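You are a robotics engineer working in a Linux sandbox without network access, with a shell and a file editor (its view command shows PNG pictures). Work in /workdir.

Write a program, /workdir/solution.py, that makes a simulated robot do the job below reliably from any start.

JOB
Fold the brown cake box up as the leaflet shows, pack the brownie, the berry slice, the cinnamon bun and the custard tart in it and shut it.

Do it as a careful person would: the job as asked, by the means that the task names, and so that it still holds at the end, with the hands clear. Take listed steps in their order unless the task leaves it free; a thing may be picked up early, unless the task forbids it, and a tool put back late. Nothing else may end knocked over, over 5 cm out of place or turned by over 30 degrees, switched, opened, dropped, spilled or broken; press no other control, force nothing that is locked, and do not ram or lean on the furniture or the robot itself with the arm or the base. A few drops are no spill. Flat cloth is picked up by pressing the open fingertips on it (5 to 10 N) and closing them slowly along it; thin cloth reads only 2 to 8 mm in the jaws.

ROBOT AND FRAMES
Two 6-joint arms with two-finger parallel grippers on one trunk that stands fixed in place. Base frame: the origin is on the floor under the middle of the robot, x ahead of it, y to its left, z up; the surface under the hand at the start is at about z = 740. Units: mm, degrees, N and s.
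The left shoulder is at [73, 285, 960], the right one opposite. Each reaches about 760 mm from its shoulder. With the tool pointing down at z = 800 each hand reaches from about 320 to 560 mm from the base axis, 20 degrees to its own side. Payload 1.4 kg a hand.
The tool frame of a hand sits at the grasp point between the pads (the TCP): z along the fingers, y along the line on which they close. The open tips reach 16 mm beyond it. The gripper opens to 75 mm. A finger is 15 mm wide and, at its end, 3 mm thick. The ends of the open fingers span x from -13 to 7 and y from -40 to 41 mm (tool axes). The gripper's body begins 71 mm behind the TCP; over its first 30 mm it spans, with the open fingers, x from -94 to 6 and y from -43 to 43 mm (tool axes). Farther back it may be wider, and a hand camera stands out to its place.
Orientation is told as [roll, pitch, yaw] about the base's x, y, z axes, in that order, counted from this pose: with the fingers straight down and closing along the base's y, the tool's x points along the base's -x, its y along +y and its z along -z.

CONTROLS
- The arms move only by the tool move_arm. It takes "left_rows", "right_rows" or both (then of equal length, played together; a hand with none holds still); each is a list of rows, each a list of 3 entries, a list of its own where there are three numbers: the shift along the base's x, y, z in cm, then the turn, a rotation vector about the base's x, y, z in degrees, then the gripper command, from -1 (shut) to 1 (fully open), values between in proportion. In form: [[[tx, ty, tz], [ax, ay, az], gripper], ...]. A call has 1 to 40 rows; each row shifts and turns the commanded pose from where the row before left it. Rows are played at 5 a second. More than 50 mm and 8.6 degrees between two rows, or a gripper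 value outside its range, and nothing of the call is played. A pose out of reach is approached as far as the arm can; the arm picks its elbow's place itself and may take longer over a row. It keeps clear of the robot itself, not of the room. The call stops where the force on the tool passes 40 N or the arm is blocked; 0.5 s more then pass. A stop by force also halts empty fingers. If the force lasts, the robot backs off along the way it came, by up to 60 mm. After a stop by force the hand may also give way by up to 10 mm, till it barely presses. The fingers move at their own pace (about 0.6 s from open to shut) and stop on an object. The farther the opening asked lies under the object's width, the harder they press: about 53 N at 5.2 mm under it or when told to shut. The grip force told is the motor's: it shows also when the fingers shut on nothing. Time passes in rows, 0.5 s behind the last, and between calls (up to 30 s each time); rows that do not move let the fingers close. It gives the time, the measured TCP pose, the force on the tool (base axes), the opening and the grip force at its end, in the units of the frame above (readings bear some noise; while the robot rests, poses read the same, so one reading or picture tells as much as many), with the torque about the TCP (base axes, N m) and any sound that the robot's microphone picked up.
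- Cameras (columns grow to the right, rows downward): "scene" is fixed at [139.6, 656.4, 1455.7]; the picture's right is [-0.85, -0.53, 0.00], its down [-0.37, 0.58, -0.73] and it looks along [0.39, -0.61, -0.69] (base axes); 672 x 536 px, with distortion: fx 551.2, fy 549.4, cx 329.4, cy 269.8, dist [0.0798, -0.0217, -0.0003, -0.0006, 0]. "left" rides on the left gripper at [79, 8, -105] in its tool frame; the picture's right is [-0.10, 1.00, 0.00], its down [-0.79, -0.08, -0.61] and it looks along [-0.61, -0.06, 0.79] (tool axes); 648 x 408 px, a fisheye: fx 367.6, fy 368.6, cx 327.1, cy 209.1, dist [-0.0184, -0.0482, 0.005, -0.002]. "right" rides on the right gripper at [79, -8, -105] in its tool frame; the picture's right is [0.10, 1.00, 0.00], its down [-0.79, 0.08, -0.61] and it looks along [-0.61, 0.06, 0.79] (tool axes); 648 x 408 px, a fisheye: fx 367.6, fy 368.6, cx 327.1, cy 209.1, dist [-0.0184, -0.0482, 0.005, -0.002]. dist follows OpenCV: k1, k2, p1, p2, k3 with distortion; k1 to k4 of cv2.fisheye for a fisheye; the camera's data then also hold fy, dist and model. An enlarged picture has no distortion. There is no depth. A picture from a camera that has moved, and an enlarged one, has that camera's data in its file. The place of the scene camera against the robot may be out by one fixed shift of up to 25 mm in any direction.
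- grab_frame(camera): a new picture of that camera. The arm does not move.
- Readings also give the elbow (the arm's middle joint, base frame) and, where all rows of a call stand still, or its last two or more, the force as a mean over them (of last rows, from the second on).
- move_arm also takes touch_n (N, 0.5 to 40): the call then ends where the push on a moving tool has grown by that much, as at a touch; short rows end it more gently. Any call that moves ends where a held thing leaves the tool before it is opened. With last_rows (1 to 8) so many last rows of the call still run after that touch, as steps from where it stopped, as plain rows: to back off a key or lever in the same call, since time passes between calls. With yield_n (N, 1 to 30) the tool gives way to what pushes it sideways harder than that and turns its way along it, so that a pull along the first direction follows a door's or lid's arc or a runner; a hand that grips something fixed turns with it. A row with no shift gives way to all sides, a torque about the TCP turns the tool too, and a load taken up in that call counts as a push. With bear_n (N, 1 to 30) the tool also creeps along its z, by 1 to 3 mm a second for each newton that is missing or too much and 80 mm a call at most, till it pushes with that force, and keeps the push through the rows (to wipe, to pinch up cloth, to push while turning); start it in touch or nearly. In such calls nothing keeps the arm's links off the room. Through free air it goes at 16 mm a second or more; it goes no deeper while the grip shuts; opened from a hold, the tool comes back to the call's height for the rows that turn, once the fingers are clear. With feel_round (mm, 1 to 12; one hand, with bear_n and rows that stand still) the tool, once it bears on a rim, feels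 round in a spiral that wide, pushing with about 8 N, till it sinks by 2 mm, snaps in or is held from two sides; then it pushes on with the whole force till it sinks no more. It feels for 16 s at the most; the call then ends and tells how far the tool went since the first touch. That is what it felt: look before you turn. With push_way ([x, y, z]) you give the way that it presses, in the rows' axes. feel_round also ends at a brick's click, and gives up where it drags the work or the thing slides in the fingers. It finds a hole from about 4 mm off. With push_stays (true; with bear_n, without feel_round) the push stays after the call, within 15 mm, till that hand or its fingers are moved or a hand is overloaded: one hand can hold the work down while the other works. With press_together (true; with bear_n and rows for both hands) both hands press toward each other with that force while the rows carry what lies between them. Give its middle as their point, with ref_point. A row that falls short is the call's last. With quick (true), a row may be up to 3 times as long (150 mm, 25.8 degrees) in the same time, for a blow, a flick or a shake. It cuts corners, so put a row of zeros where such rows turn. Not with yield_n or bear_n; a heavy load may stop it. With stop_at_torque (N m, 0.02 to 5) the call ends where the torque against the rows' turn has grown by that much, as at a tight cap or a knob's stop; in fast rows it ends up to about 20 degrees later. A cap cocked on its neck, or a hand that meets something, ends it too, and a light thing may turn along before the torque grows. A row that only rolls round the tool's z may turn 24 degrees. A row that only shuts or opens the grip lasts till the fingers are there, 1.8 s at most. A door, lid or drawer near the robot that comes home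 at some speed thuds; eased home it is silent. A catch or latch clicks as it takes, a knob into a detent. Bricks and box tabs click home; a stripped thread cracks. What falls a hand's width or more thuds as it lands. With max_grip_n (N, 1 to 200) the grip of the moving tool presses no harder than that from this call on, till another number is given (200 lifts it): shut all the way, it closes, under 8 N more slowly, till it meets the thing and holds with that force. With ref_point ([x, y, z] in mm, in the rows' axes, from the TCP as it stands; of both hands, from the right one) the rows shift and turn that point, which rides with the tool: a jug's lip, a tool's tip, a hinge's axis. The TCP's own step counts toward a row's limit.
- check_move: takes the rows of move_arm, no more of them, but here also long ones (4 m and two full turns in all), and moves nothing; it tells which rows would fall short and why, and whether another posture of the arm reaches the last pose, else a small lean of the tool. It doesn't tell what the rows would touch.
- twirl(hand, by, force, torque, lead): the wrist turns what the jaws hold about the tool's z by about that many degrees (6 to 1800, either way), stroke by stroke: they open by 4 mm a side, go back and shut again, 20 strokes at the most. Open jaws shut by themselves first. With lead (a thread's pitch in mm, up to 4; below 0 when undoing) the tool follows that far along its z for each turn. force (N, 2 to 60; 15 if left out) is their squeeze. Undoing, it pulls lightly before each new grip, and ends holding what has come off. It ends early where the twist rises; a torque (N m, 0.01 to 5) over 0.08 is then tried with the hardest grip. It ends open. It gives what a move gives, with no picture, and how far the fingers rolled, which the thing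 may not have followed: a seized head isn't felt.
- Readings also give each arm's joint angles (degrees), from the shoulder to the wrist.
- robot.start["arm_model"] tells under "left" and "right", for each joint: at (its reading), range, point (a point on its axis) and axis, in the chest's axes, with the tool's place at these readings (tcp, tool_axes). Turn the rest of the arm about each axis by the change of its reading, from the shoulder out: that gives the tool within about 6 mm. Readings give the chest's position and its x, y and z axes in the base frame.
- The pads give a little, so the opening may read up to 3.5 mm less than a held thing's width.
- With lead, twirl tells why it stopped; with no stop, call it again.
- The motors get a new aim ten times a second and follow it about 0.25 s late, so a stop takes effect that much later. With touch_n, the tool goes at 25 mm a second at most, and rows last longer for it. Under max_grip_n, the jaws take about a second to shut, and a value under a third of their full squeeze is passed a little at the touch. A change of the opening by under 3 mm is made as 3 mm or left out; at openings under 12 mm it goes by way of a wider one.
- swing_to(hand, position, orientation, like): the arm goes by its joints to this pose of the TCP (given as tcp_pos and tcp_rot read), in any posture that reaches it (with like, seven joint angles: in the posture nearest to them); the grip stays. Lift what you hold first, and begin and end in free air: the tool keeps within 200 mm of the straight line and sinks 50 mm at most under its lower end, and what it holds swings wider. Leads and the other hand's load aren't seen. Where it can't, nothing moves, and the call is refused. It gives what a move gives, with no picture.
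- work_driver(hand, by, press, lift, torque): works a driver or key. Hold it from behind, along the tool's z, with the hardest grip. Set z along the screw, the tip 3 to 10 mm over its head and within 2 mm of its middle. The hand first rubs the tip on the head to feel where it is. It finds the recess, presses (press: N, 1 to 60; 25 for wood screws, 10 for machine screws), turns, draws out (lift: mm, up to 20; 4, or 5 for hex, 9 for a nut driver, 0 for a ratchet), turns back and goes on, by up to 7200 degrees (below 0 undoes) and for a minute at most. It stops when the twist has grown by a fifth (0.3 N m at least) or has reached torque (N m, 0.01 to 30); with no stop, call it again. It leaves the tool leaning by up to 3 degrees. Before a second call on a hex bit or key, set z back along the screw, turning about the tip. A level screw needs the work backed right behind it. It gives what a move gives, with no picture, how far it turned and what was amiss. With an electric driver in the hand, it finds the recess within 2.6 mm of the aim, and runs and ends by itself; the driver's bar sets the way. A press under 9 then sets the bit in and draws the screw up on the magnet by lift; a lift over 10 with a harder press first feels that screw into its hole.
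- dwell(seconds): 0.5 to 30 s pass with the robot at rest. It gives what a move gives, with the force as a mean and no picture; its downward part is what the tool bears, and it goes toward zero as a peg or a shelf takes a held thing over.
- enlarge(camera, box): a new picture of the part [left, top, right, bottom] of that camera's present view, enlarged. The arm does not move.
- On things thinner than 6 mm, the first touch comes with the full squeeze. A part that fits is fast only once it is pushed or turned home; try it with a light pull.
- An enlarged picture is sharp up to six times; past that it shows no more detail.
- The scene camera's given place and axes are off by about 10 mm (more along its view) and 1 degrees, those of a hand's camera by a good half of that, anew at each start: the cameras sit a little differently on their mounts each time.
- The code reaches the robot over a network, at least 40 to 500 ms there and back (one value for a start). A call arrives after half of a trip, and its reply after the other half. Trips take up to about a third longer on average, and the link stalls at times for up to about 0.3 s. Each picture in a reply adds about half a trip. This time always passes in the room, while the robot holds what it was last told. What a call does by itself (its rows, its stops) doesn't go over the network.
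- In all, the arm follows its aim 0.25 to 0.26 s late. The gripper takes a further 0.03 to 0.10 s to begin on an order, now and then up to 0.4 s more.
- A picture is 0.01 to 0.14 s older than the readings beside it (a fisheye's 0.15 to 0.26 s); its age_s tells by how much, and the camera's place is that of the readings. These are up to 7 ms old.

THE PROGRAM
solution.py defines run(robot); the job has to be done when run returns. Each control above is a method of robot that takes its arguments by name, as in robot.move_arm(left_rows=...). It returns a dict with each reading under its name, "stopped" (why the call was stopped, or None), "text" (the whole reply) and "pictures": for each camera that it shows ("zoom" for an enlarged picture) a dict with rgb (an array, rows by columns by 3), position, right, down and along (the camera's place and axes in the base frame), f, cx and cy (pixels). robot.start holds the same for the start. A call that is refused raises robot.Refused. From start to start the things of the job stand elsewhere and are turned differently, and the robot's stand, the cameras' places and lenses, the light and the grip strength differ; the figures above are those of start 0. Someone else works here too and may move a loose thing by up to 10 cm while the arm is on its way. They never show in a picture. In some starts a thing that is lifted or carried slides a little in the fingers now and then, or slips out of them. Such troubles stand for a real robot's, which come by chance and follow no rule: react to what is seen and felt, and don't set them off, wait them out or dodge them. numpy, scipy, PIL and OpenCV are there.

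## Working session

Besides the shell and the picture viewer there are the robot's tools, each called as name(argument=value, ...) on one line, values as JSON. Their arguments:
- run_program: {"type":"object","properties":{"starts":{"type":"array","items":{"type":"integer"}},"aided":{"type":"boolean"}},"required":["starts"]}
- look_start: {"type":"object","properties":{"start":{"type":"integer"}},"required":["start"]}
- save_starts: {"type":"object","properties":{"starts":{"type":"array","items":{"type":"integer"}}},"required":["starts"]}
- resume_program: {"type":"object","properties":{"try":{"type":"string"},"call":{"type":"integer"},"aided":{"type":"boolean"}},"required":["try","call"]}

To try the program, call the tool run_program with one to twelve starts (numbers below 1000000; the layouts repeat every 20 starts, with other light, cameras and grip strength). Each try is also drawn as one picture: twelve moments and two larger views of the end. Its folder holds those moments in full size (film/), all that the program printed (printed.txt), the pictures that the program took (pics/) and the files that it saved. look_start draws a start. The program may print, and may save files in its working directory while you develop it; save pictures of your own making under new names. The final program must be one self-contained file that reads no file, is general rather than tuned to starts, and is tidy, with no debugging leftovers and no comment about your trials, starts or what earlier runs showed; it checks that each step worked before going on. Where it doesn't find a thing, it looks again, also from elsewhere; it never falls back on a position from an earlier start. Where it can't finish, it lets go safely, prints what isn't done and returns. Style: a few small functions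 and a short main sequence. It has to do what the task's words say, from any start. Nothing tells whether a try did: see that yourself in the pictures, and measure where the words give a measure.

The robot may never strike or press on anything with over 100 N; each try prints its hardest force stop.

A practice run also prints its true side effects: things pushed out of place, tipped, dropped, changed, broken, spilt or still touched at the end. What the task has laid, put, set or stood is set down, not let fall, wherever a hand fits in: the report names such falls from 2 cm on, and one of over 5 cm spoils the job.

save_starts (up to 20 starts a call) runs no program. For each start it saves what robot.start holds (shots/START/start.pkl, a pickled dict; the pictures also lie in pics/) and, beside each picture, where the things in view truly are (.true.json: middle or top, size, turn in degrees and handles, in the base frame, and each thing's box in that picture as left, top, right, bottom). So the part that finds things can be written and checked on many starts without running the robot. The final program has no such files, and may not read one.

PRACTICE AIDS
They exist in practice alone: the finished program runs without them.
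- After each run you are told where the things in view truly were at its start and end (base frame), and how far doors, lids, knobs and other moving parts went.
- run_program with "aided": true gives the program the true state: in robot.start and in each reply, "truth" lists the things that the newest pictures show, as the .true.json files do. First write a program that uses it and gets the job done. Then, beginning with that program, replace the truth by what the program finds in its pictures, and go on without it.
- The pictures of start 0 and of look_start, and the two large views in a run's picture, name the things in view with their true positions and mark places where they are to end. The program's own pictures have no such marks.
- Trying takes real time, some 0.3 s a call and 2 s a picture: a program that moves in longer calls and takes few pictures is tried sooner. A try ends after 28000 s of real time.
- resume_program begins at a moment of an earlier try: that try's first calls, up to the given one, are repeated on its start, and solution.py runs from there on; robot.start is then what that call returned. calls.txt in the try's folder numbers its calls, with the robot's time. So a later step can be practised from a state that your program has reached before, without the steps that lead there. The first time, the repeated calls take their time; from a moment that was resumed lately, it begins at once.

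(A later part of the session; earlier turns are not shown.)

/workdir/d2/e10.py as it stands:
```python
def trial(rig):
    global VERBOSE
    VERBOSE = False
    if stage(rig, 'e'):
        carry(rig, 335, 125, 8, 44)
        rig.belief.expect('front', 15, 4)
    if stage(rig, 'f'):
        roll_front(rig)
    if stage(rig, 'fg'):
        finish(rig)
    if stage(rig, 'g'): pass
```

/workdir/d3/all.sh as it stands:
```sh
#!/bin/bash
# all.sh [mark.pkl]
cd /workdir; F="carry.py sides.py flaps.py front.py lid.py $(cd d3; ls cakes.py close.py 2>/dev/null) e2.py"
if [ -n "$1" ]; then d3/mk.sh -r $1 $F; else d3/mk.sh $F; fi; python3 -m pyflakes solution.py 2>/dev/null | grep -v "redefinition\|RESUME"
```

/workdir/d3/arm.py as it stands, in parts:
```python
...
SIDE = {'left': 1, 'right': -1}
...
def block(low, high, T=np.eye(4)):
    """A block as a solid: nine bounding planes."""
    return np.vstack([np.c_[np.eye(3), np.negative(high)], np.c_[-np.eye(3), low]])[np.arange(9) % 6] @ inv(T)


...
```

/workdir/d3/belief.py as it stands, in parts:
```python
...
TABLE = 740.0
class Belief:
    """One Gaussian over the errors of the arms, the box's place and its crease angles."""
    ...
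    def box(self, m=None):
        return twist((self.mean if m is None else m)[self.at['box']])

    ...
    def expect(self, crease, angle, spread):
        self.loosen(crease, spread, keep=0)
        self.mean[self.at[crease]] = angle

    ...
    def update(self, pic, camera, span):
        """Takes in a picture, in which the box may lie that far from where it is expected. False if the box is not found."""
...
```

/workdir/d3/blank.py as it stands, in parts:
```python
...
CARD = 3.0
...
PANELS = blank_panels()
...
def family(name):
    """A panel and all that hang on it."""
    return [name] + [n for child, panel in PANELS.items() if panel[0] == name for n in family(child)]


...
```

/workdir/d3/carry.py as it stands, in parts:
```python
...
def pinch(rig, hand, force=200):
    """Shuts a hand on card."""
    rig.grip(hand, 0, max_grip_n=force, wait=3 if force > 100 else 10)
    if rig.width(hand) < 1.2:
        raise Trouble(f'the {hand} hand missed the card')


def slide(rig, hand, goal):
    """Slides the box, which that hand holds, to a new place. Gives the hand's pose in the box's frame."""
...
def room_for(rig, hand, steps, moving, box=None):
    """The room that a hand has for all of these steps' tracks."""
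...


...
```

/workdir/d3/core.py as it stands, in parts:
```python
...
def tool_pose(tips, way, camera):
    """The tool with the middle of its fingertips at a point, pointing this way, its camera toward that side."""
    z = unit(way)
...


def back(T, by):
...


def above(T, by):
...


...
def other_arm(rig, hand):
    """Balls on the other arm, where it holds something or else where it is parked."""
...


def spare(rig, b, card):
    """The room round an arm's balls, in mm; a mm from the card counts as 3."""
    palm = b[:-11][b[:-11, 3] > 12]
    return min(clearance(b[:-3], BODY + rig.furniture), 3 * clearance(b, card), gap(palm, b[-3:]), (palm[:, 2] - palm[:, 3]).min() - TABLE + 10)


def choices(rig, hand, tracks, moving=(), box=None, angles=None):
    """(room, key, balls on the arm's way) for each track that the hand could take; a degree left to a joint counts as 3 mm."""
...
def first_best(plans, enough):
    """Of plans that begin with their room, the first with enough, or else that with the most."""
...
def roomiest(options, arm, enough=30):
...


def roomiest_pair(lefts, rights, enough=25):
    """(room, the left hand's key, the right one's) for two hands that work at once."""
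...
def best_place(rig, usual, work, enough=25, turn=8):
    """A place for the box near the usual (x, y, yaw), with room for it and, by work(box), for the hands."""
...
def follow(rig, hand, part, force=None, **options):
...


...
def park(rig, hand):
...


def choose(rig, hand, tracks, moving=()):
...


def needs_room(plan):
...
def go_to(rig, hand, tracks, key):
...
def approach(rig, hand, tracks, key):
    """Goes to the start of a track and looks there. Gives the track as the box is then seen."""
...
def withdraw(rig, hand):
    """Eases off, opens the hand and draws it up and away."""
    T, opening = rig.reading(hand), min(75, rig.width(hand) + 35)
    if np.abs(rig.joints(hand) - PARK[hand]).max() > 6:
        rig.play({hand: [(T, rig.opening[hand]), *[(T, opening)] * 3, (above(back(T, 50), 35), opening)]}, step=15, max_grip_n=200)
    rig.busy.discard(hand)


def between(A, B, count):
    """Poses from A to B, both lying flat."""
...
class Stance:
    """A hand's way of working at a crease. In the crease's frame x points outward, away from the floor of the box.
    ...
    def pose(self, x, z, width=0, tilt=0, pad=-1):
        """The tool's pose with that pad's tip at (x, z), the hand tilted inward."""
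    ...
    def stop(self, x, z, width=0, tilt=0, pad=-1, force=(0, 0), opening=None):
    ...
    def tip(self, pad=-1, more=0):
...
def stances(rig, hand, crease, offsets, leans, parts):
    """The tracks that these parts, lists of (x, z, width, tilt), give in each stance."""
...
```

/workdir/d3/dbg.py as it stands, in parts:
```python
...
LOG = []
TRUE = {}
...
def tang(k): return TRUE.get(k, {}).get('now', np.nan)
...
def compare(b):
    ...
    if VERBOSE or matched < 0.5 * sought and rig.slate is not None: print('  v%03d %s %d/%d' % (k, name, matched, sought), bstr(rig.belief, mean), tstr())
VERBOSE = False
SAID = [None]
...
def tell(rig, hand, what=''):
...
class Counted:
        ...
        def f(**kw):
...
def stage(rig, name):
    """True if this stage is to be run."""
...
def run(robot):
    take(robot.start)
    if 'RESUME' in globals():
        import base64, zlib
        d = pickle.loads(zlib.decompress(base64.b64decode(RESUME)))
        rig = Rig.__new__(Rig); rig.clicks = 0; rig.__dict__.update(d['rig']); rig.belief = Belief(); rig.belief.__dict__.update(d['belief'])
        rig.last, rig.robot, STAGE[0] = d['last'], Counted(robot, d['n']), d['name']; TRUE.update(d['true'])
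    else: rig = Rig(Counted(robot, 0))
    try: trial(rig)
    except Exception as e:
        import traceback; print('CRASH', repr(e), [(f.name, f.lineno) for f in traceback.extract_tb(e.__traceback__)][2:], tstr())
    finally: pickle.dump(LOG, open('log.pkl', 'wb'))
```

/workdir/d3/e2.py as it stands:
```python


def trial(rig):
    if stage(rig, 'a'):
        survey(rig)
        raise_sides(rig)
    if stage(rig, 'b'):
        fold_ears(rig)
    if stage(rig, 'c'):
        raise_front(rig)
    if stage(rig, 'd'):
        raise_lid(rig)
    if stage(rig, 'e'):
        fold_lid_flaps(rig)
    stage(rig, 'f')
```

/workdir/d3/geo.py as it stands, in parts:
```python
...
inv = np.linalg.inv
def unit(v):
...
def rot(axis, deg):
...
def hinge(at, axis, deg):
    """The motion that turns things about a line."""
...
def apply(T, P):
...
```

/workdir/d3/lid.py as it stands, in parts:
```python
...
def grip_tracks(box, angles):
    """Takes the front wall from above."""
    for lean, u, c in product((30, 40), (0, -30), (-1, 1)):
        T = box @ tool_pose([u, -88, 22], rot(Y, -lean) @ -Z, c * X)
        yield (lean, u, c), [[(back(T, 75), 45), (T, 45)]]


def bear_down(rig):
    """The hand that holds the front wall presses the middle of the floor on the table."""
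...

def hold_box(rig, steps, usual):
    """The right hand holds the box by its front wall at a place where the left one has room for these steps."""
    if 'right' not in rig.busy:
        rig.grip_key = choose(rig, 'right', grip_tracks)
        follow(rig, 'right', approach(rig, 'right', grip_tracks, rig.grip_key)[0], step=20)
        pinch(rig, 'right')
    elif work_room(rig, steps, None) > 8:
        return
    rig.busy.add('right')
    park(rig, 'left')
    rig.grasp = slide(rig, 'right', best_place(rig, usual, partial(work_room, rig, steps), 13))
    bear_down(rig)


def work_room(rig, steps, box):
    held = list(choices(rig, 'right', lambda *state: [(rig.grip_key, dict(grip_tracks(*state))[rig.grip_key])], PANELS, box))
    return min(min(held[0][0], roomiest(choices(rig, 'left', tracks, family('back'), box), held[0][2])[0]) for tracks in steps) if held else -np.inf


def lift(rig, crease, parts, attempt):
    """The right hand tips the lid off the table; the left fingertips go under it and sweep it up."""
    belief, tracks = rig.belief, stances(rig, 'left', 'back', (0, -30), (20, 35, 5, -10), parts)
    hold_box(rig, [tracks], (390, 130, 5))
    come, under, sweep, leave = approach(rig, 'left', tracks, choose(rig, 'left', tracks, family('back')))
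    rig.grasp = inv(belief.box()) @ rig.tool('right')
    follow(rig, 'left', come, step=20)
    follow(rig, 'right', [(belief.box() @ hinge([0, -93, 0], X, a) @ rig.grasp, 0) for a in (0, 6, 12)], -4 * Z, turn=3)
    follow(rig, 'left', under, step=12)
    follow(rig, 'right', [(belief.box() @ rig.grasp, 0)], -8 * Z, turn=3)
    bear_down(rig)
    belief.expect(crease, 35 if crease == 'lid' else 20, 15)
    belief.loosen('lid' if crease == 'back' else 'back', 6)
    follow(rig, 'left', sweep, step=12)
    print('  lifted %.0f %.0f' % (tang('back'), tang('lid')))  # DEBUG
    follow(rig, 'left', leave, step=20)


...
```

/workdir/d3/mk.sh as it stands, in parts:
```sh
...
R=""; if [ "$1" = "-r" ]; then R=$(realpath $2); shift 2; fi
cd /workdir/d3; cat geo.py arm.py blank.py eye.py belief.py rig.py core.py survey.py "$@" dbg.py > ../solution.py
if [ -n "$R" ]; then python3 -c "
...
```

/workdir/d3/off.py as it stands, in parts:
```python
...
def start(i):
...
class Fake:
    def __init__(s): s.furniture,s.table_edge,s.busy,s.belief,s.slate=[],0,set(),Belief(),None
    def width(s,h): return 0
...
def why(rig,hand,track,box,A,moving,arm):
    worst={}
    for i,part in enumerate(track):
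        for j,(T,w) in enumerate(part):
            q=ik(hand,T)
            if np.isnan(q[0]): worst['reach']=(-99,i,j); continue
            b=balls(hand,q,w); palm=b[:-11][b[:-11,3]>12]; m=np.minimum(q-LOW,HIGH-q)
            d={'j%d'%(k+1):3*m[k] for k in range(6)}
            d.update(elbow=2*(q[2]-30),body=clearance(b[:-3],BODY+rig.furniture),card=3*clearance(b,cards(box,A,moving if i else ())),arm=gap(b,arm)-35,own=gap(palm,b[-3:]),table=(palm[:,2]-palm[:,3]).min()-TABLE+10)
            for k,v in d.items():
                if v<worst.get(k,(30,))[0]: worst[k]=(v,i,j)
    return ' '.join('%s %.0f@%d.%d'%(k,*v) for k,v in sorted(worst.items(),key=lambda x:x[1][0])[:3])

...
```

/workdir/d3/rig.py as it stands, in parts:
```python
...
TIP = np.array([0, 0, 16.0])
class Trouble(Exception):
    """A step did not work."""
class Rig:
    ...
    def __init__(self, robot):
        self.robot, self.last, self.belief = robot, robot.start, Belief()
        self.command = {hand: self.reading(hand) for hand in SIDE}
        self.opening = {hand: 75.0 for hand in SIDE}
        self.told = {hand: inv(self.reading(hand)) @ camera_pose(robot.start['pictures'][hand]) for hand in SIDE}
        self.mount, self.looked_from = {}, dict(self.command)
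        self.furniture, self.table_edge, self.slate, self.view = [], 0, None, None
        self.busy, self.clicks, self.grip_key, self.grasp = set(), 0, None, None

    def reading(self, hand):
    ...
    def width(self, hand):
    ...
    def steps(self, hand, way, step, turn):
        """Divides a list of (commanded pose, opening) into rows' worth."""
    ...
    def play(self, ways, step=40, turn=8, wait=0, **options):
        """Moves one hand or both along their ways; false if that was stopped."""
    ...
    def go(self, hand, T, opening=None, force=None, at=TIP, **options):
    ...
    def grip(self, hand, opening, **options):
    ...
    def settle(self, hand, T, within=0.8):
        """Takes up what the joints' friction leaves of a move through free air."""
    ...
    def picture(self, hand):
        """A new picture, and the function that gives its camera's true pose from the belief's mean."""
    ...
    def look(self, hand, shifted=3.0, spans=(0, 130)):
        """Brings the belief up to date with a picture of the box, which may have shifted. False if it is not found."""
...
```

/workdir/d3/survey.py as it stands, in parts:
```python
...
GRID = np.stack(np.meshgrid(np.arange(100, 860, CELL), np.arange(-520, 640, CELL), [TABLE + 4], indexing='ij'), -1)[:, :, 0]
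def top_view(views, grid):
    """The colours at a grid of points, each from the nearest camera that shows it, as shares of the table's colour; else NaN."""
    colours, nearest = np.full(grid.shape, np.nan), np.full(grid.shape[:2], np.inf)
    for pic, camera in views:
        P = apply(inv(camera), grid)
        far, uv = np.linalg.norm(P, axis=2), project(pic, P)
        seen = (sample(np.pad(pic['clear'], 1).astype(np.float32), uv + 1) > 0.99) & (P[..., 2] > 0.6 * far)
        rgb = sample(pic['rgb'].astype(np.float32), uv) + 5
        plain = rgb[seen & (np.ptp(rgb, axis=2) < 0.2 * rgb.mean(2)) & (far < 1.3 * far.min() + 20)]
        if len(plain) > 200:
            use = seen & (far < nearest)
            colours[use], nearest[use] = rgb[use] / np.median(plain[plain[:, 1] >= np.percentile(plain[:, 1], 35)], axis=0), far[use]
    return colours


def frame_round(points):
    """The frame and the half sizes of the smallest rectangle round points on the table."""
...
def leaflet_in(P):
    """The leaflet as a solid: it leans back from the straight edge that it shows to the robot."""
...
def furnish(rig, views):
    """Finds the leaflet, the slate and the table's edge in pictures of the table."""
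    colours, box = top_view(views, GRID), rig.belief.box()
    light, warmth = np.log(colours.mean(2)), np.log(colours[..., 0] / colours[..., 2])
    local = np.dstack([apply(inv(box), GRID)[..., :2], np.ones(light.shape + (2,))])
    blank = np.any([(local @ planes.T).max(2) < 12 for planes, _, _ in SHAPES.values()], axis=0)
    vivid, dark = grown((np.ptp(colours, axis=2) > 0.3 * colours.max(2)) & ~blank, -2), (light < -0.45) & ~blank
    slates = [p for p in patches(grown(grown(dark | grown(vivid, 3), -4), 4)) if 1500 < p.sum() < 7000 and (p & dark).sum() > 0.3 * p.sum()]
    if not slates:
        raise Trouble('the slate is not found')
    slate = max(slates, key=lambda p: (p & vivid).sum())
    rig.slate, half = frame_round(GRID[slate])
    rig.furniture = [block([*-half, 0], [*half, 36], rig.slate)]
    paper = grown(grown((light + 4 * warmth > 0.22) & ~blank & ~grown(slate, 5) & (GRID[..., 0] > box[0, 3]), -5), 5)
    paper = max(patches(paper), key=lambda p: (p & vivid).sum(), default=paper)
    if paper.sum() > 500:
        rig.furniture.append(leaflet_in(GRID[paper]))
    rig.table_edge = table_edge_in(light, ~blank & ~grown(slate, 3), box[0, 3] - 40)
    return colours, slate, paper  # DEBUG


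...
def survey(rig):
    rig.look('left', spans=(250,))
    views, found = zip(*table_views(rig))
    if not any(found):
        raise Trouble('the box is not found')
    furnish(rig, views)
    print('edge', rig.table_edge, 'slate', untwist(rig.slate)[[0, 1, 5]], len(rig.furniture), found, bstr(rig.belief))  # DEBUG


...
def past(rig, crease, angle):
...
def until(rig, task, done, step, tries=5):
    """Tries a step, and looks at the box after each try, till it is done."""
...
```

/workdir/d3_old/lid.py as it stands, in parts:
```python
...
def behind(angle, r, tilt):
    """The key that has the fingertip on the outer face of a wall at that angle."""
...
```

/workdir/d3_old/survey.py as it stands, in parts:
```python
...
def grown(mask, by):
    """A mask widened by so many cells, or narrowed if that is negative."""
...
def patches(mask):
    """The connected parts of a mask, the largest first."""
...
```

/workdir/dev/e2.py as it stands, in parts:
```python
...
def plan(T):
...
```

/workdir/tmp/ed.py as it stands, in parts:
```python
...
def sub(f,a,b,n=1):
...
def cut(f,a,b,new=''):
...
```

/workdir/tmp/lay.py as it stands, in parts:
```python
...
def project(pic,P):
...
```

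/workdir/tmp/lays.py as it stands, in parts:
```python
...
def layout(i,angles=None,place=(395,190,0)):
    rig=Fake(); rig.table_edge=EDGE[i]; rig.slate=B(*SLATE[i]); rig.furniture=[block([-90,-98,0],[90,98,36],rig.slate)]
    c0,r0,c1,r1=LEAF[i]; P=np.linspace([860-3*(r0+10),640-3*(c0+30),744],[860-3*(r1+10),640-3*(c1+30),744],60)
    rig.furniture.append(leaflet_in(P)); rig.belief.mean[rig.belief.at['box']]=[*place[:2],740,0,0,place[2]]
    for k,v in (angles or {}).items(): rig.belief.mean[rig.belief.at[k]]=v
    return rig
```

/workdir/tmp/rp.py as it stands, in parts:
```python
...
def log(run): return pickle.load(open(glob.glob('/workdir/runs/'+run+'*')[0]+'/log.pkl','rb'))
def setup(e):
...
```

View /workdir/tmp/m.jpg

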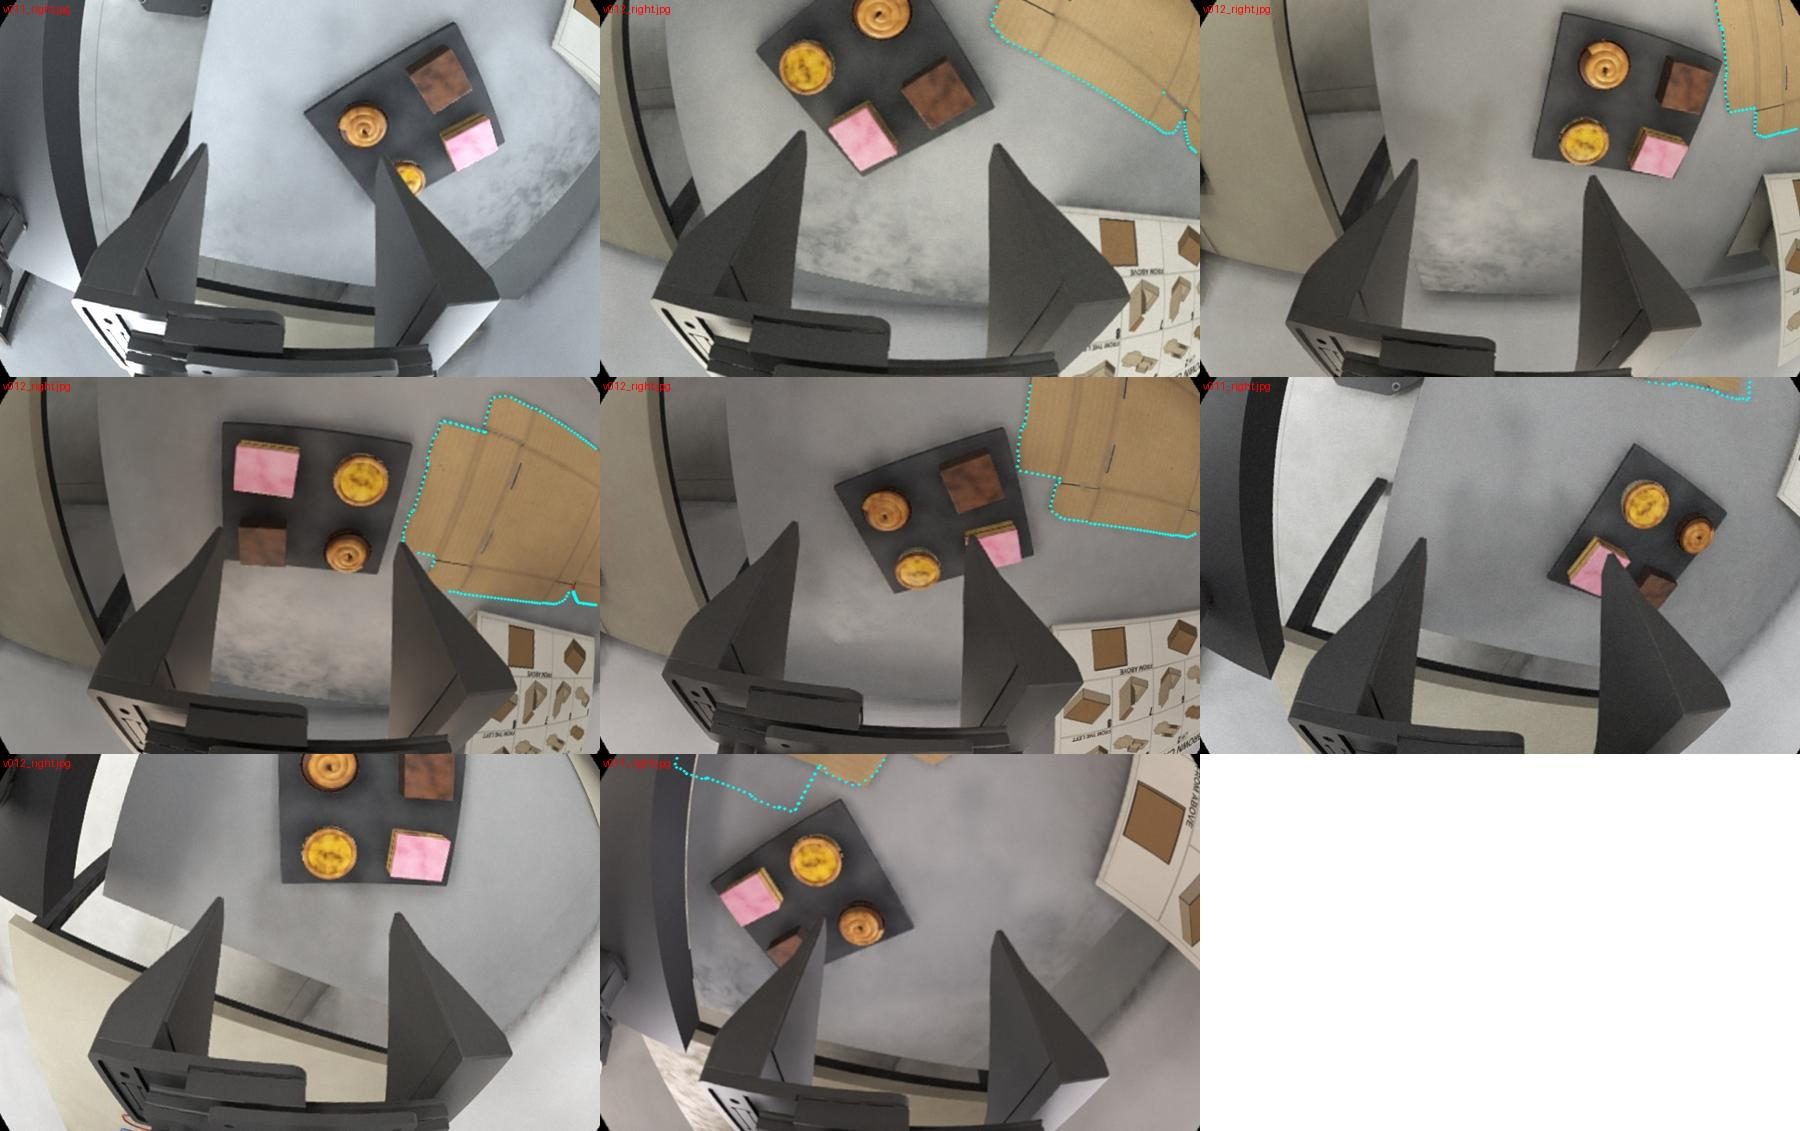

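```bash
cd /workdir && cat > tmp/o3.py <<'E'
import os
os.environ['MODS']='geo arm blank eye belief rig core survey carry sides flaps front lid'
exec(open('d3/off.py').read()); exec(open('tmp/lays.py').read())
base={('side',-1):90,('side',1):90,'front':90,'rim':82,'inner':98,**{('ear',s,t):90 for s in(-1,1) for t in (-1,1)},'back':30,'lid':48,('wing',-1):97,('wing',1):97,'tuck':60}
def hold(lean): return back(tool_pose([0,0,16],rot(Y,-lean)@-Z,-X),-8)
LE=(0,10,20,30,38,45,52)
import sys
if sys.argv[1]=='a':
  for i in range(20):
    s,th=start(i); rig=layout(i,base,(390,400,0)); leaf=rig.furniture[1:]
    cakes=sorted([(n,pose([*t['centre'][:2],748],rot(Z,t['yaw']))) for n,t in th.items() if n in('brownie','berry slice','cinnamon bun','custard tart')],key=lambda c:np.linalg.norm(c[1][:2,3]-[60,-300]))
    out=[]
    for k,(n,C) in enumerate(cakes):
        rig.furniture=leaf+[block([-27,-27,0],[27,27,25],c[1]) for c in cakes[k+1:]]
        row=[]
        for lean in LE:
            def tr(box,angles):
                for turn in range(0,360,90 if n[0]=='b' else 30):
                    T=C@pose(R=rot(Z,turn))@hold(lean); yield turn,[[(above(back(T,30),45),75),(T,75),(above(T,55),0)]]
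            row.append(max([c[0] for c in choices(rig,'right',tr)],default=-99))
        out.append(n[:3]+' '+''.join('#' if r>12 else '+' if r>4 else 'o' if r>-5 else '.' for r in row))
    print(i,' | '.join(out))
else:
  for place in [(390,130,5),(390,130,-25),(390,100,-25),(370,70,-25),(350,70,-30),(350,30,-40),(400,30,-40),(430,100,-35),(330,100,-15),(330,130,-20),(440,150,-35),(400,60,40),(380,100,50)]:
    rig=layout(14,base,place); out=[]
    for turn in (90,0):
      for u,v in ((-35,36),(35,36),(-35,-32),(35,-32)):
        row=[]
        for lean in LE:
            def tr(box,angles):
                T=box@pose([u,v,5],rot(Z,turn))@hold(lean); yield turn,[[(above(T,57),0),(T,0)]]
            row.append(max([c[0] for c in choices(rig,'right',tr)],default=-99))
        out.append(''.join('#' if r>12 else '+' if r>4 else 'o' if r>-5 else '.' for r in row))
    print(place,' | '.join(out))
E
python3 tmp/o3.py a > tmp/a.txt & python3 tmp/o3.py b > tmp/b.txt; wait; cat tmp/a.txt; echo; cat tmp/b.txt
```

```text
0 cin ####### | cus ####### | bro ####### | ber #######
1 bro +++#### | cin ####### | ber ####### | cus #+#####
2 ber +.##+++ | cus ...#### | bro ....+++ | cin .....##
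3 cin ####### | cus ####### | bro ####### | ber #######
4 cin ####### | bro ####### | cus ####### | ber .######
5 cin ####### | cus ####### | bro ++##### | ber ...####
6 bro ++++### | cin ####### | ber ####### | cus #######
7 ber #####++ | cus ####### | bro ####+++ | cin #######
8 cin ####### | bro ####### | cus ####### | ber o.#####
9 cin ######+ | cus ####### | bro ####### | ber #######
10 cus ####### | cin ####### | ber .###### | bro ...####
11 ber #+o.... | bro ######+ | cus #####++ | cin #######
12 bro #++#### | ber ####### | cin ####### | cus #######
13 ber +++++++ | cus +.##### | bro ...++++ | cin ...####
14 bro +.++### | cin ...#### | ber ....##+ | cus .....##
15 ber ######+ | cus ####### | bro +.+#### | cin ..#####
16 bro +++++.. | cin ####### | ber ######+ | cus #######
17 cus ####### | cin ####### | ber ####### | bro ..#####
18 cus ####### | ber ####### | cin ..##### | bro ..#####
19 cus #+##### | cin #.##### | ber ....+++ | bro ....###

(390, 130, 5) ..##... | ....... | .####+. | ..+##+. | ...###o | ....... | .#####o | ..##...
(390, 130, -25) ...#... | ...#... | .####+. | ..###+. | ....... | ....... | ######o | ..##...
(390, 100, -25) ..##... | ...#... | .####+. | .####+. | ....... | ....... | ######o | ####...
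(370, 70, -25) ..##... | ..##... | #####+. | #####+. | o#####o | ..+#... | ######o | ####...
(350, 70, -30) ..##... | ..##... | #####+. | #####+. | ####+#o | .###... | ###+ooo | ####...
(350, 30, -40) ..##... | ..##... | #####+. | #####+. | ######. | ####... | #####+. | ####...
(400, 30, -40) ..##... | ..##... | #####+. | #####+. | ####+.. | .###... | ######o | ####...
(430, 100, -35) ...#... | ...#... | .####+. | ..###+. | ....... | ....... | ######. | ..##...
(330, 100, -15) ..##... | ..##... | #####+. | #####+. | o#+o... | ..##... | #+..... | ####...
(330, 130, -20) ..##... | ..##... | #####+. | .####+. | ....... | ....... | #+..... | ####...
(440, 150, -35) ....... | ....... | ..###+. | ..o##+. | ....... | ....... | ....... | .......
(400, 60, 40) ..##... | ....... | #####+. | ....... | ######o | ..##... | ######o | ..##...
(380, 100, 50) ..##... | ....... | #####+. | ....... | .#####o | ..##... | .#####o | ..##...
```

```bash
cd /workdir && cat > tmp/c1.py <<'E'
exec(open('/workdir/tmp/rp.py').read().split("if __name__")[0])
ims=[]
for run in '073_start25 073_start23 072_start24 072_start27 071_start21 071_start33 070_start0 070_start11 070_start17 070_start5'.split():
    es=[e for e in log(run) if 'pic' in e and e['cam']=='right'][:3]
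    views=[]
    for e in es:
        pic,b,cam=setup(e); views.append((pic,cam(e['mean'])))
    G=GRID+[0,0,26]; col=top_view(views,G); T=es[-1]['true']; out=[]
    for n in ('brownie','berry slice','cinnamon bun','custard tart'):
        if n not in T: out.append('-'); continue
        c=np.array(T[n]['centre'][:2]); near=np.linalg.norm(G[...,:2]-c,axis=2)<45
        v=near&(np.ptp(col,axis=2)>0.25*col.max(2)); c=G[v][:,:2].mean(0); m=(np.linalg.norm(G[...,:2]-c,axis=2)<18)&np.isfinite(col[...,0])
        p=col[m]; l=np.log(p[:,1:]/p[:,:1]); out.append('%.2f %.2f (%.2f %.2f) L%.2f'%(*np.median(l,0),*l.std(0),np.median(p[:,0])))
    b=Belief(); b.mean=es[-1]['mean']; m=(np.abs(apply(inv(b.box()),G)[...,:2]-[0,-60]).max(2)<60)&np.isfinite(col[...,0]); p=col[m]
    print(run,' | '.join(out),'| card',np.median(np.log(p[:,1:]/p[:,:1]),0) if len(p) else '')
E
python3 tmp/c1.py 2>&1 | grep -v Warn
```

```text
073_start25 -0.34 -0.54 (0.02 0.04) L0.71 | -0.27 -0.24 (0.06 0.21) L1.30 | -0.33 -0.85 (0.06 0.20) L1.10 | -0.25 -1.27 (0.03 0.23) L1.35 | card [-0.16 -0.45]
073_start23 -0.36 -0.58 (0.02 0.05) L0.67 | -0.32 -0.22 (0.06 0.11) L1.33 | -0.33 -0.95 (0.05 0.09) L1.12 | -0.26 -1.39 (0.04 0.11) L1.19 | card [-0.16 -0.46]
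072_start24 -0.35 -0.57 (0.02 0.04) L0.73 | -0.28 -0.20 (0.06 0.22) L1.34 | -0.30 -0.89 (0.06 0.13) L1.34 | -0.21 -1.22 (0.04 0.20) L1.39 | card [-0.15 -0.44]
072_start27 -0.26 -0.41 (0.03 0.06) L0.85 | -0.31 -0.21 (0.05 0.04) L1.64 | -0.34 -0.88 (0.05 0.11) L1.33 | -0.24 -1.35 (0.05 0.12) L1.60 | card [-0.16 -0.45]
071_start21 -0.37 -0.60 (0.03 0.06) L0.80 | -0.33 -0.23 (0.04 0.14) L1.38 | -0.38 -0.97 (0.04 0.09) L1.27 | -0.23 -1.05 (0.04 0.29) L1.64 | card [-0.16 -0.46]
071_start33 -0.31 -0.44 (0.03 0.05) L0.66 | -0.31 -0.17 (0.04 0.06) L1.47 | -0.39 -1.00 (0.05 0.11) L1.06 | -0.26 -1.26 (0.04 0.08) L1.31 | card [-0.17 -0.41]
Traceback (most recent call last):
  File "/workdir/tmp/c1.py", line 7, in <module>
    pic,b,cam=setup(e); views.append((pic,cam(e['mean'])))
              ~~~~~^^^
  File "<string>", line 6, in setup
KeyError: 'clear'
```

```bash
cd /workdir && cat > d3/cakes.py <<'E'


# ---------------------------------------------------------------- the cakes
# A tint is (hue, strength); the card's hue is 0.

CAKES = {'brownie': ((52, 52), (-2.1, 2.6)), 'berry slice': ((58, 46), (-3.2, 1.1)), 'cinnamon bun': ((54,), (-0.1, 4.6)), 'custard tart': ((54,), (3.1, 6.4))}
PLAIN = [(0, 0), (0, 2.4)]
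SLOTS = np.array([(-35, 36), (35, 36), (-35, -32), (35, -32)])
LEANS = (25, 30, 20, 35, 40, 44, 10, 0)
FOOT, CARRIED, GENTLY = TABLE + 7, TABLE + 63, 3


def find_cakes(views):
    """The frame under each cake that these pictures show, its x along the cake's longer side."""
    colours = np.log(top_view(views, GRID + 24 * Z))
    green, blue = (colours[..., 0] - colours[..., i] for i in (1, 2))
    tints = np.nan_to_num(np.dstack([(0.36 * blue - green) / 0.07, blue / 0.2]))
    labels = np.linalg.norm(tints[:, :, None] - np.array([tint for _, tint in CAKES.values()] + PLAIN), axis=3).argmin(2)
    cakes = {}
    for label, name in enumerate(CAKES):
        share = cv2.blur((labels == label).astype(np.float32), (13, 13))
        middle = GRID[np.unravel_index(share.argmax(), share.shape)]
        near = np.linalg.norm(GRID - middle, axis=2)
        if share.max() > 0.65 and np.isfinite(blue[near < 27]).all():
            top = (labels == label) & (near < 50) & (colours[..., 0] > np.median(colours[near < 15, 0]) - 0.45)
            top = patches(grown(grown(top, 1), -2))[0]
            frame, half = frame_round(GRID[top])
            cakes[name] = pose([*GRID[top].mean(0)[:2], FOOT], frame[:3, :3] @ rot(Z, 90 * (half[1] > half[0])))
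    noted_cakes(views, labels, cakes)  # DEBUG
    return cakes


def overlook_tracks(middle, box, angles):
    """Looks down past the fingertips at a point of the table."""
    out = unit([middle[0] - 60, middle[1] + 300, 0])
    for tilt, turn in product((0, 10, 20, 30), (-90, 90, -60, 60, -30, 30, 0)):
        way = unit(np.tan(np.radians(tilt)) * out - Z)
        yield (tilt, turn), [[(tool_pose([*middle[:2], TABLE + 25] - 175 * way, way, rot(Z, turn) @ -out) @ hinge(TIP, Y, 33), 75)]]


def seek_cakes(rig):
    """Looks into the box and at the slate, and then round about, till it has seen all four cakes."""
    box, slate, views = rig.belief.box()[:2, 3], rig.slate[:2, 3], []
    for middle in (box, slate, (box + slate) / 2, *(slate + way for way in ([0, -110], [110, 0], [-110, 0], [0, 110])), box - [0, 130]):
        tracks = partial(overlook_tracks, middle)
        room, key, _ = roomiest(choices(rig, 'right', tracks), other_arm(rig, 'right'))
        if room > 0:
            go_to(rig, 'right', tracks, key)
            rig.look('right', spans=(0, 130) if middle is box else (0,))
            views.append(rig.view)
            rig.cakes = find_cakes(views)
            if len(rig.cakes) == len(CAKES):
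                rig.furniture[0] = [block([-27, -27, 0], [27, 27, 27], cake) for cake in rig.cakes.values()]
                return
    raise Trouble('a cake is not found')


def slot_offsets(rig, name):
    """How far a cake lies from each of the four places in the box."""
    return np.abs(apply(inv(rig.belief.box()), rig.cakes[name][:3, 3])[:2] - SLOTS).max(1)


def loose_cakes(rig):
    return [name for name in CAKES if name not in rig.cakes or slot_offsets(rig, name).min() > 13]


def cake_grasp(lean):
    return back(tool_pose(16 * Z, rot(Y, -lean) @ -Z, -X), -8)


def slot_frame(box, slot):
    return box @ pose([*slot, CARD + 2], rot(Z, 90))


def at_height(T, z):
    return above(T, z - T[2, 3])


def put_tracks(slot, leans, box, angles):
    for lean in leans:
        put = slot_frame(box, slot)
        yield lean, [[(T @ cake_grasp(lean), 0) for T in (at_height(put, CARRIED), put)]]


def packing_room(rig, box):
    return min(room_for(rig, 'right', [partial(put_tracks, slot, (25, 30) if slot[1] > 0 else (40,))], (), box) for slot in SLOTS)


def pack_tracks(name, cake, slot, box, angles):
    """Takes a cake, carries it level and low, and sets it down at that place in the box."""
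    size, put = CAKES[name][0], slot_frame(box, slot)
    for lean, turn in product(LEANS, (0, 180, 90, 270) if len(size) > 1 else range(0, 360, 30)):
        take, grasp = cake @ pose(R=rot(Z, turn)), cake_grasp(lean)
        way = [(T @ grasp, 0) for T in between(at_height(take, CARRIED), at_height(put, CARRIED), 9)]
        yield (lean, turn), ([(above(back(take @ grasp, 60), 25), 75), (above(take, 35) @ grasp, 75), (take @ grasp, 75)], way, [(put @ grasp, 0)])


def reach_cake(rig, name, tracks, key):
    """Comes to a cake with a last look on the way; gives the rest of the track."""
    cake = rig.cakes[name]
    go_to(rig, 'right', partial(tracks, cake), key)
    pic, camera = rig.picture('right')
    camera = camera(rig.belief.mean)
    shift = (find_cakes([(pic, camera)]).get(name, pose()) - cake)[:3, 3]
    sight = unit(cake[:3, 3] + 20 * Z - camera[:3, 3])
    print('  %s off' % name, shift[:2] @ (cake[:3, :3] @ rot(Z, key[1]))[:2, :2], key)  # DEBUG
    shift = (shift - shift @ sight * sight) * [1, 1, 0]
    if np.linalg.norm(shift) > 12:
        raise Trouble(f'the {name} is not where it was')
    come, *rest = dict(tracks(pose(shift) @ cake, rig.belief.box(), rig.belief.angles()))[key]
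    follow(rig, 'right', come[1:2], step=15)
    rig.settle('right', come[1][0], 1.2)
    follow(rig, 'right', come[2:], step=8)
    rig.settle('right', come[2][0], 1.5)
    return rest


def pack_cake(rig):
    """Packs the loose cake that is easiest to bring to the next free place."""
    loose, plans, solids = loose_cakes(rig), [], dict(zip(rig.cakes, rig.furniture[0]))
    for name in [name for name in loose if slot_offsets(rig, name).min() < 45] or loose:
        free = np.all([slot_offsets(rig, other) > 54 for other in CAKES if other != name], axis=0)
        rig.furniture[0] = [solids[other] for other in loose if other != name]
        for slot in SLOTS[free][:1]:
            room, key, _ = roomiest(choices(rig, 'right', partial(pack_tracks, name, rig.cakes[name], slot)), other_arm(rig, 'right'), 15)
            plans.append((room, name, key, slot))
    name, key, slot = needs_room(max(plans, key=lambda plan: plan[0], default=[-np.inf]))
    way, down = reach_cake(rig, name, lambda cake, *state: pack_tracks(name, cake, slot, *state), key)
    rig.grip('right', 0, max_grip_n=GENTLY, wait=14)
    tell(rig, 'right', 'grip')  # DEBUG
    for part, pace in ((way[:1], 10), (way[1:], 25), (down, 8)):
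        if rig.width('right') < 38:
            raise Trouble(f'the {name} is not in the hand')
        if part is down:
            rig.settle('right', way[-1][0], 1.2)
        follow(rig, 'right', part, step=pace, turn=5)
    rig.settle('right', down[0][0], 1.5)
    tell(rig, 'right', 'put')  # DEBUG
    opening = rig.width('right') + 9
    rig.grip('right', opening, wait=5)
    follow(rig, 'right', [(way[-1][0], opening)], step=10)


def pack_cakes(rig):
    shift_box(rig, (370, 80, -25), partial(packing_room, rig))
    for _ in range(12):
        try:
            seek_cakes(rig)
            if not loose_cakes(rig):
                return
            pack_cake(rig)
        except Trouble as trouble:
            print(f'Another try to pack a cake: {trouble}.')
            withdraw(rig, 'right')
    raise Trouble('could not pack the cakes')
E
cat > d3/close.py <<'E'


# ---------------------------------------------------------------- shutting the box

SHUT_BACK = [[(150, 70, 0, -55, 1), (100, 10, 0, -55, 1)], [(40, 8, 0, -55, 1), (3, 44, 0, -55, 1), (3, 44, 75, -55, 1), (-6, 42, 75, -26, 1)]]
SHUT_FRONT = [[(45, 95, 0, -30), (25, 30, 0, -50)], [(3, 25, 0, -50), (45, 95, 0, -30), (-20, 72, 0, -20), (-30, 56, 0, -10)]]


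def shut_tracks(rig, hand):
    return stances(rig, hand, *(('back', (0,), (20, 35, 5, -10), SHUT_BACK) if hand == 'left' else ('front', (0,), (20, 35, 5), SHUT_FRONT)))


def shut_plan(rig, box=None):
    return roomiest_pair(*(choices(rig, hand, shut_tracks(rig, hand), family('back'), box) for hand in SIDE))


def come_to(rig, hand, crease, key):
    come, _ = approach(rig, hand, shut_tracks(rig, hand), key)
    follow(rig, hand, come, step=20)
    rig.busy.add(hand)
    return Stance(rig, hand, rig.belief.box(), crease, *key)


def lower_lid(rig, left, right):
    """The left hand pushes the back wall up against the right fingertips; then it opens, and so tips the lid over the box."""
    start = rig.belief.angles()['back'] - 4
    right.go(right.stop(3, 25, 0, -50, force=(-2, 0)))
    left.go(*[left.stop(*behind(a, r), 0, -55, 1, push * np.subtract(behind(a, 0, -1), (0, 1.5)))
              for a, r, push in ((start, 65, 0), (start, 46, 0), (max(start, 40), 42, 2), (60, 42, 3))], step=8)
    for crease, angle, spread in (('back', 87, 3), ('lid', 70, 9), ('tuck', rig.belief.angles()['tuck'], 3)):
        rig.belief.expect(crease, angle, spread)
    left.go(left.stop(14, 42, 0, -55, 1, (-4, 1)), left.stop(-2, 44, 0, -55, 1, (-6, 0)), step=6)
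    left.go(*[left.stop(-2, 44, width, -55, 1, (-6, 0)) for width in (13, 20, 27, 35, 45, 55, 65, 75, 75, 75)], step=8)
    left.go(left.stop(-2, 42, 75, -26, 1, (-6, 0)), step=8, turn=3)
    left.go(left.stop(3, 42, 75, -26, 1), step=4)
    right.go(right.stop(30, 30, 0, -50), right.stop(60, 70, 0, -40), right.stop(45, 130, 0, -25), step=15)
    if not rig.look('right', shifted=6):
        raise Trouble('the right hand does not see the box')
    compare(rig.belief)  # DEBUG


def tuck_in(rig, left, right, deeper):
    """The right fingertips bend the tuck back over the front wall and bring it down behind it; then they press the lid home."""
    right.go(right.stop(30, 92, 0, -35), right.stop(0, 88, 0, -35), step=10)
    for x, z, push in ((-15, 82, 3), (-28, 80, 6), (-30, 72, 6), (-28, 64, 6), (10, 64, 0)):
        rig.play({'right': [right.stop(x - deeper * (push > 3), z, 0, -35, force=(-push, 0))], 'left': [left.stop(3, 42, 75, -26, 1, (-push, 0))]}, step=5)
        print('   ', right.tip(), right.push(), '%.0f %.0f %.0f' % (tang('back'), tang('lid'), tang('tuck')))  # DEBUG
    left.go(left.stop(25, 70, 75, -25, 1), left.stop(60, 120, 75, -25, 1), step=10)
    right.go(right.stop(15, 110, 0, -20), right.stop(-30, 110), right.stop(-30, 90), step=12)
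    for _ in range(2):
        rig.play({'right': [(rig.command['right'], 0)]}, wait=15, bear_n=10, push_way=[0, 0, -1])
        rig.command['right'] = rig.reading('right')
        print('   ', right.tip(), right.push(), '%.0f %.0f %.0f' % (tang('back'), tang('lid'), tang('tuck')))  # DEBUG
    right.go(right.stop(-25, right.tip()[1] + 12, 0, -10), right.stop(-10, 130, 0, -10), step=5)


def shut_lid(rig, attempt):
    if shut_plan(rig)[0] < 10:
        shift_box(rig, (390, 130, 5), lambda box: shut_plan(rig, box)[0])
    keys = needs_room(shut_plan(rig))
    right, left = come_to(rig, 'right', 'front', keys[1]), come_to(rig, 'left', 'back', keys[0])
    try:
        lower_lid(rig, left, right)
        tuck_in(rig, *(Stance(rig, s.hand, rig.belief.box(), s.crease, 0, s.c, s.lean) for s in (left, right)), (0, 5, 9)[attempt % 3])
    finally:
        rig.busy.clear()
        for crease, angle, spread in (('back', 72, 14), ('lid', 75, 14), ('tuck', 72, 5)):
            rig.belief.expect(crease, angle, spread)


def is_shut(rig):
    angles = rig.belief.angles()
    return past(rig, 'back', 80)() and past(rig, 'lid', 178 - angles['back'])()


def shut_box(rig):
    until(rig, 'shut the lid', partial(is_shut, rig), partial(shut_lid, rig), 6)
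E
python3 - <<'E'
exec(open('tmp/ed.py').read())
sub('survey.py',"(far < 1.3 * far.min() + 20)]","(far < 1.3 * far[seen].min(initial=999) + 20)]")
# furniture: leaflet and food kept apart
sub('survey.py',"rig.furniture = [block([*-half, 0], [*half, 36], rig.slate)]","rig.food = [block([*-half, 0], [*half, 36], rig.slate)]")
sub('survey.py',"rig.furniture.append(leaflet_in(GRID[paper]))","rig.leaflet = [leaflet_in(GRID[paper])]")
sub('survey.py',"len(rig.furniture)","len(rig.leaflet)")
sub('core.py',"BODY + rig.furniture","BODY + rig.leaflet + rig.food",0)
sub('rig.py',"self.furniture, self.table_edge, self.slate, self.view = [], 0, None, None","self.leaflet, self.food, self.cakes, self.table_edge, self.slate, self.view = [], [], {}, 0, None, None")
sub('cakes.py',"rig.furniture[0]","rig.food",0)
sub('off.py',"s.furniture,s.table_edge,s.busy,s.belief,s.slate=[],0","s.leaflet,s.food,s.cakes,s.table_edge,s.busy,s.belief,s.slate=[],[],{},0")
sub('off.py',"BODY+rig.furniture","BODY+rig.leaflet+rig.food")
sub('dbg.py',"rig.belief = Belief(); rig.belief.__dict__","f = rig.__dict__.pop('furniture', None); rig.__dict__.update(dict(food=f[:1], leaflet=f[1:], cakes={}) if f else {}); rig.belief = Belief(); rig.belief.__dict__")
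sub('dbg.py',"VERBOSE = False",'''def noted_cakes(views, labels, cakes):
    k = len(LOG); pic, cam = views[-1]
    LOG.append({'r': LOG[-1]['r'], 'cakes': cakes, 'cmd': None, 'views': [({a: v for a, v in p.items() if a not in ('grey', 'brown', 'clear')}, np.packbits(p['clear']), c) for p, c in views], 'true': dict(TRUE)})
    im = pic['rgb'].copy()
    for name, C in cakes.items():
        s = CAKES[name][0]
        P = np.array([[a * s[0] / 2, b * s[1] / 2, 22] for a, b in ((1, 1), (1, -1), (-1, -1), (-1, 1))]) if len(s) > 1 else np.array([[27 * np.cos(a), 27 * np.sin(a), 22] for a in np.arange(0, 6.3, 0.3)])
        cv2.polylines(im, [(project(pic, apply(inv(cam) @ C, P)) * 8).astype(np.int32)], True, (0, 255, 255), 1, cv2.LINE_AA, 3)
    cv2.imwrite('c%03d.jpg' % k, im[:, :, ::-1])
def in_box():
    b = TRUE['box']; T = inv(pose(b['centre'], rot(Z, b['yaw'])))
    print('    true:', *['%s %s %.0f%s' % (n[:3], apply(T, TRUE[n]['centre']).round().astype(int), TRUE[n]['yaw'] - b['yaw'], ' TILT%s' % TRUE[n]['tilt'] if TRUE[n].get('tilt') else '') for n in CAKES if n in TRUE])
VERBOSE = False''')
sub('cakes.py',"            if not loose_cakes(rig):\n","            if not loose_cakes(rig):\n                in_box(); print('    seen:', *[apply(inv(rig.belief.box()), c[:3, 3])[:2].round() for c in rig.cakes.values()])  # DEBUG\n")
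cut('lid.py',"def hold_box","def work_room",'''def take_box(rig, usual, work):
    """The right hand takes the box by its front wall and slides it to a place with room by work(box)."""
    if 'right' not in rig.busy:
        rig.grip_key = choose(rig, 'right', grip_tracks)
        follow(rig, 'right', approach(rig, 'right', grip_tracks, rig.grip_key)[0], step=20)
        pinch(rig, 'right')
        rig.busy.add('right')
    park(rig, 'left')
    rig.grasp = slide(rig, 'right', best_place(rig, usual, lambda box: min(work(box), holding(rig, box)[0]), 13))


def holding(rig, box):
    """(room, key, balls) of the right arm as it holds the box at this place."""
    return first_best(choices(rig, 'right', lambda *state: [(rig.grip_key, dict(grip_tracks(*state))[rig.grip_key])], PANELS, box), 0)


def hold_box(rig, steps, usual):
    """Holds the box down at a place where the left hand has room for these steps."""
    if 'right' not in rig.busy or work_room(rig, steps, None) < 8:
        take_box(rig, usual, partial(work_room, rig, steps))
        bear_down(rig)


def shift_box(rig, usual, work):
    take_box(rig, usual, work)
    withdraw(rig, 'right')


''')
cut('lid.py',"def work_room","def lift(",'''def work_room(rig, steps, box):
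    arm = holding(rig, box)[2]
    return -np.inf if arm is None else min(roomiest(choices(rig, 'left', tracks, family('back'), box), arm)[0] for tracks in steps)


''')
sub('lid.py',"[[(back(T, 75), 45), (T, 45)]]","[[(back(T, 75), 36), (T, 36)]]")
sub('core.py',"rig.width(hand) + 35","rig.width(hand) + 27")
sub('e2.py',"    stage(rig, 'f')","    if stage(rig, 'f'):\n        pack_cakes(rig)\n    if stage(rig, 'g'):\n        shut_box(rig)\n    stage(rig, 'h')")
E
sed -i 's/rig.furniture=\[block/rig.food=[block/; s/rig.furniture.append/rig.leaflet.append/' tmp/lays.py
sed -i 's/geo arm blank eye belief rig core survey carry sides flaps front lid/geo arm blank eye belief rig core survey carry sides flaps front lid cakes close/' tmp/o*.py
d3/all.sh runs/076_start25/mark_f.pkl
```

```text
resume at call 502
```

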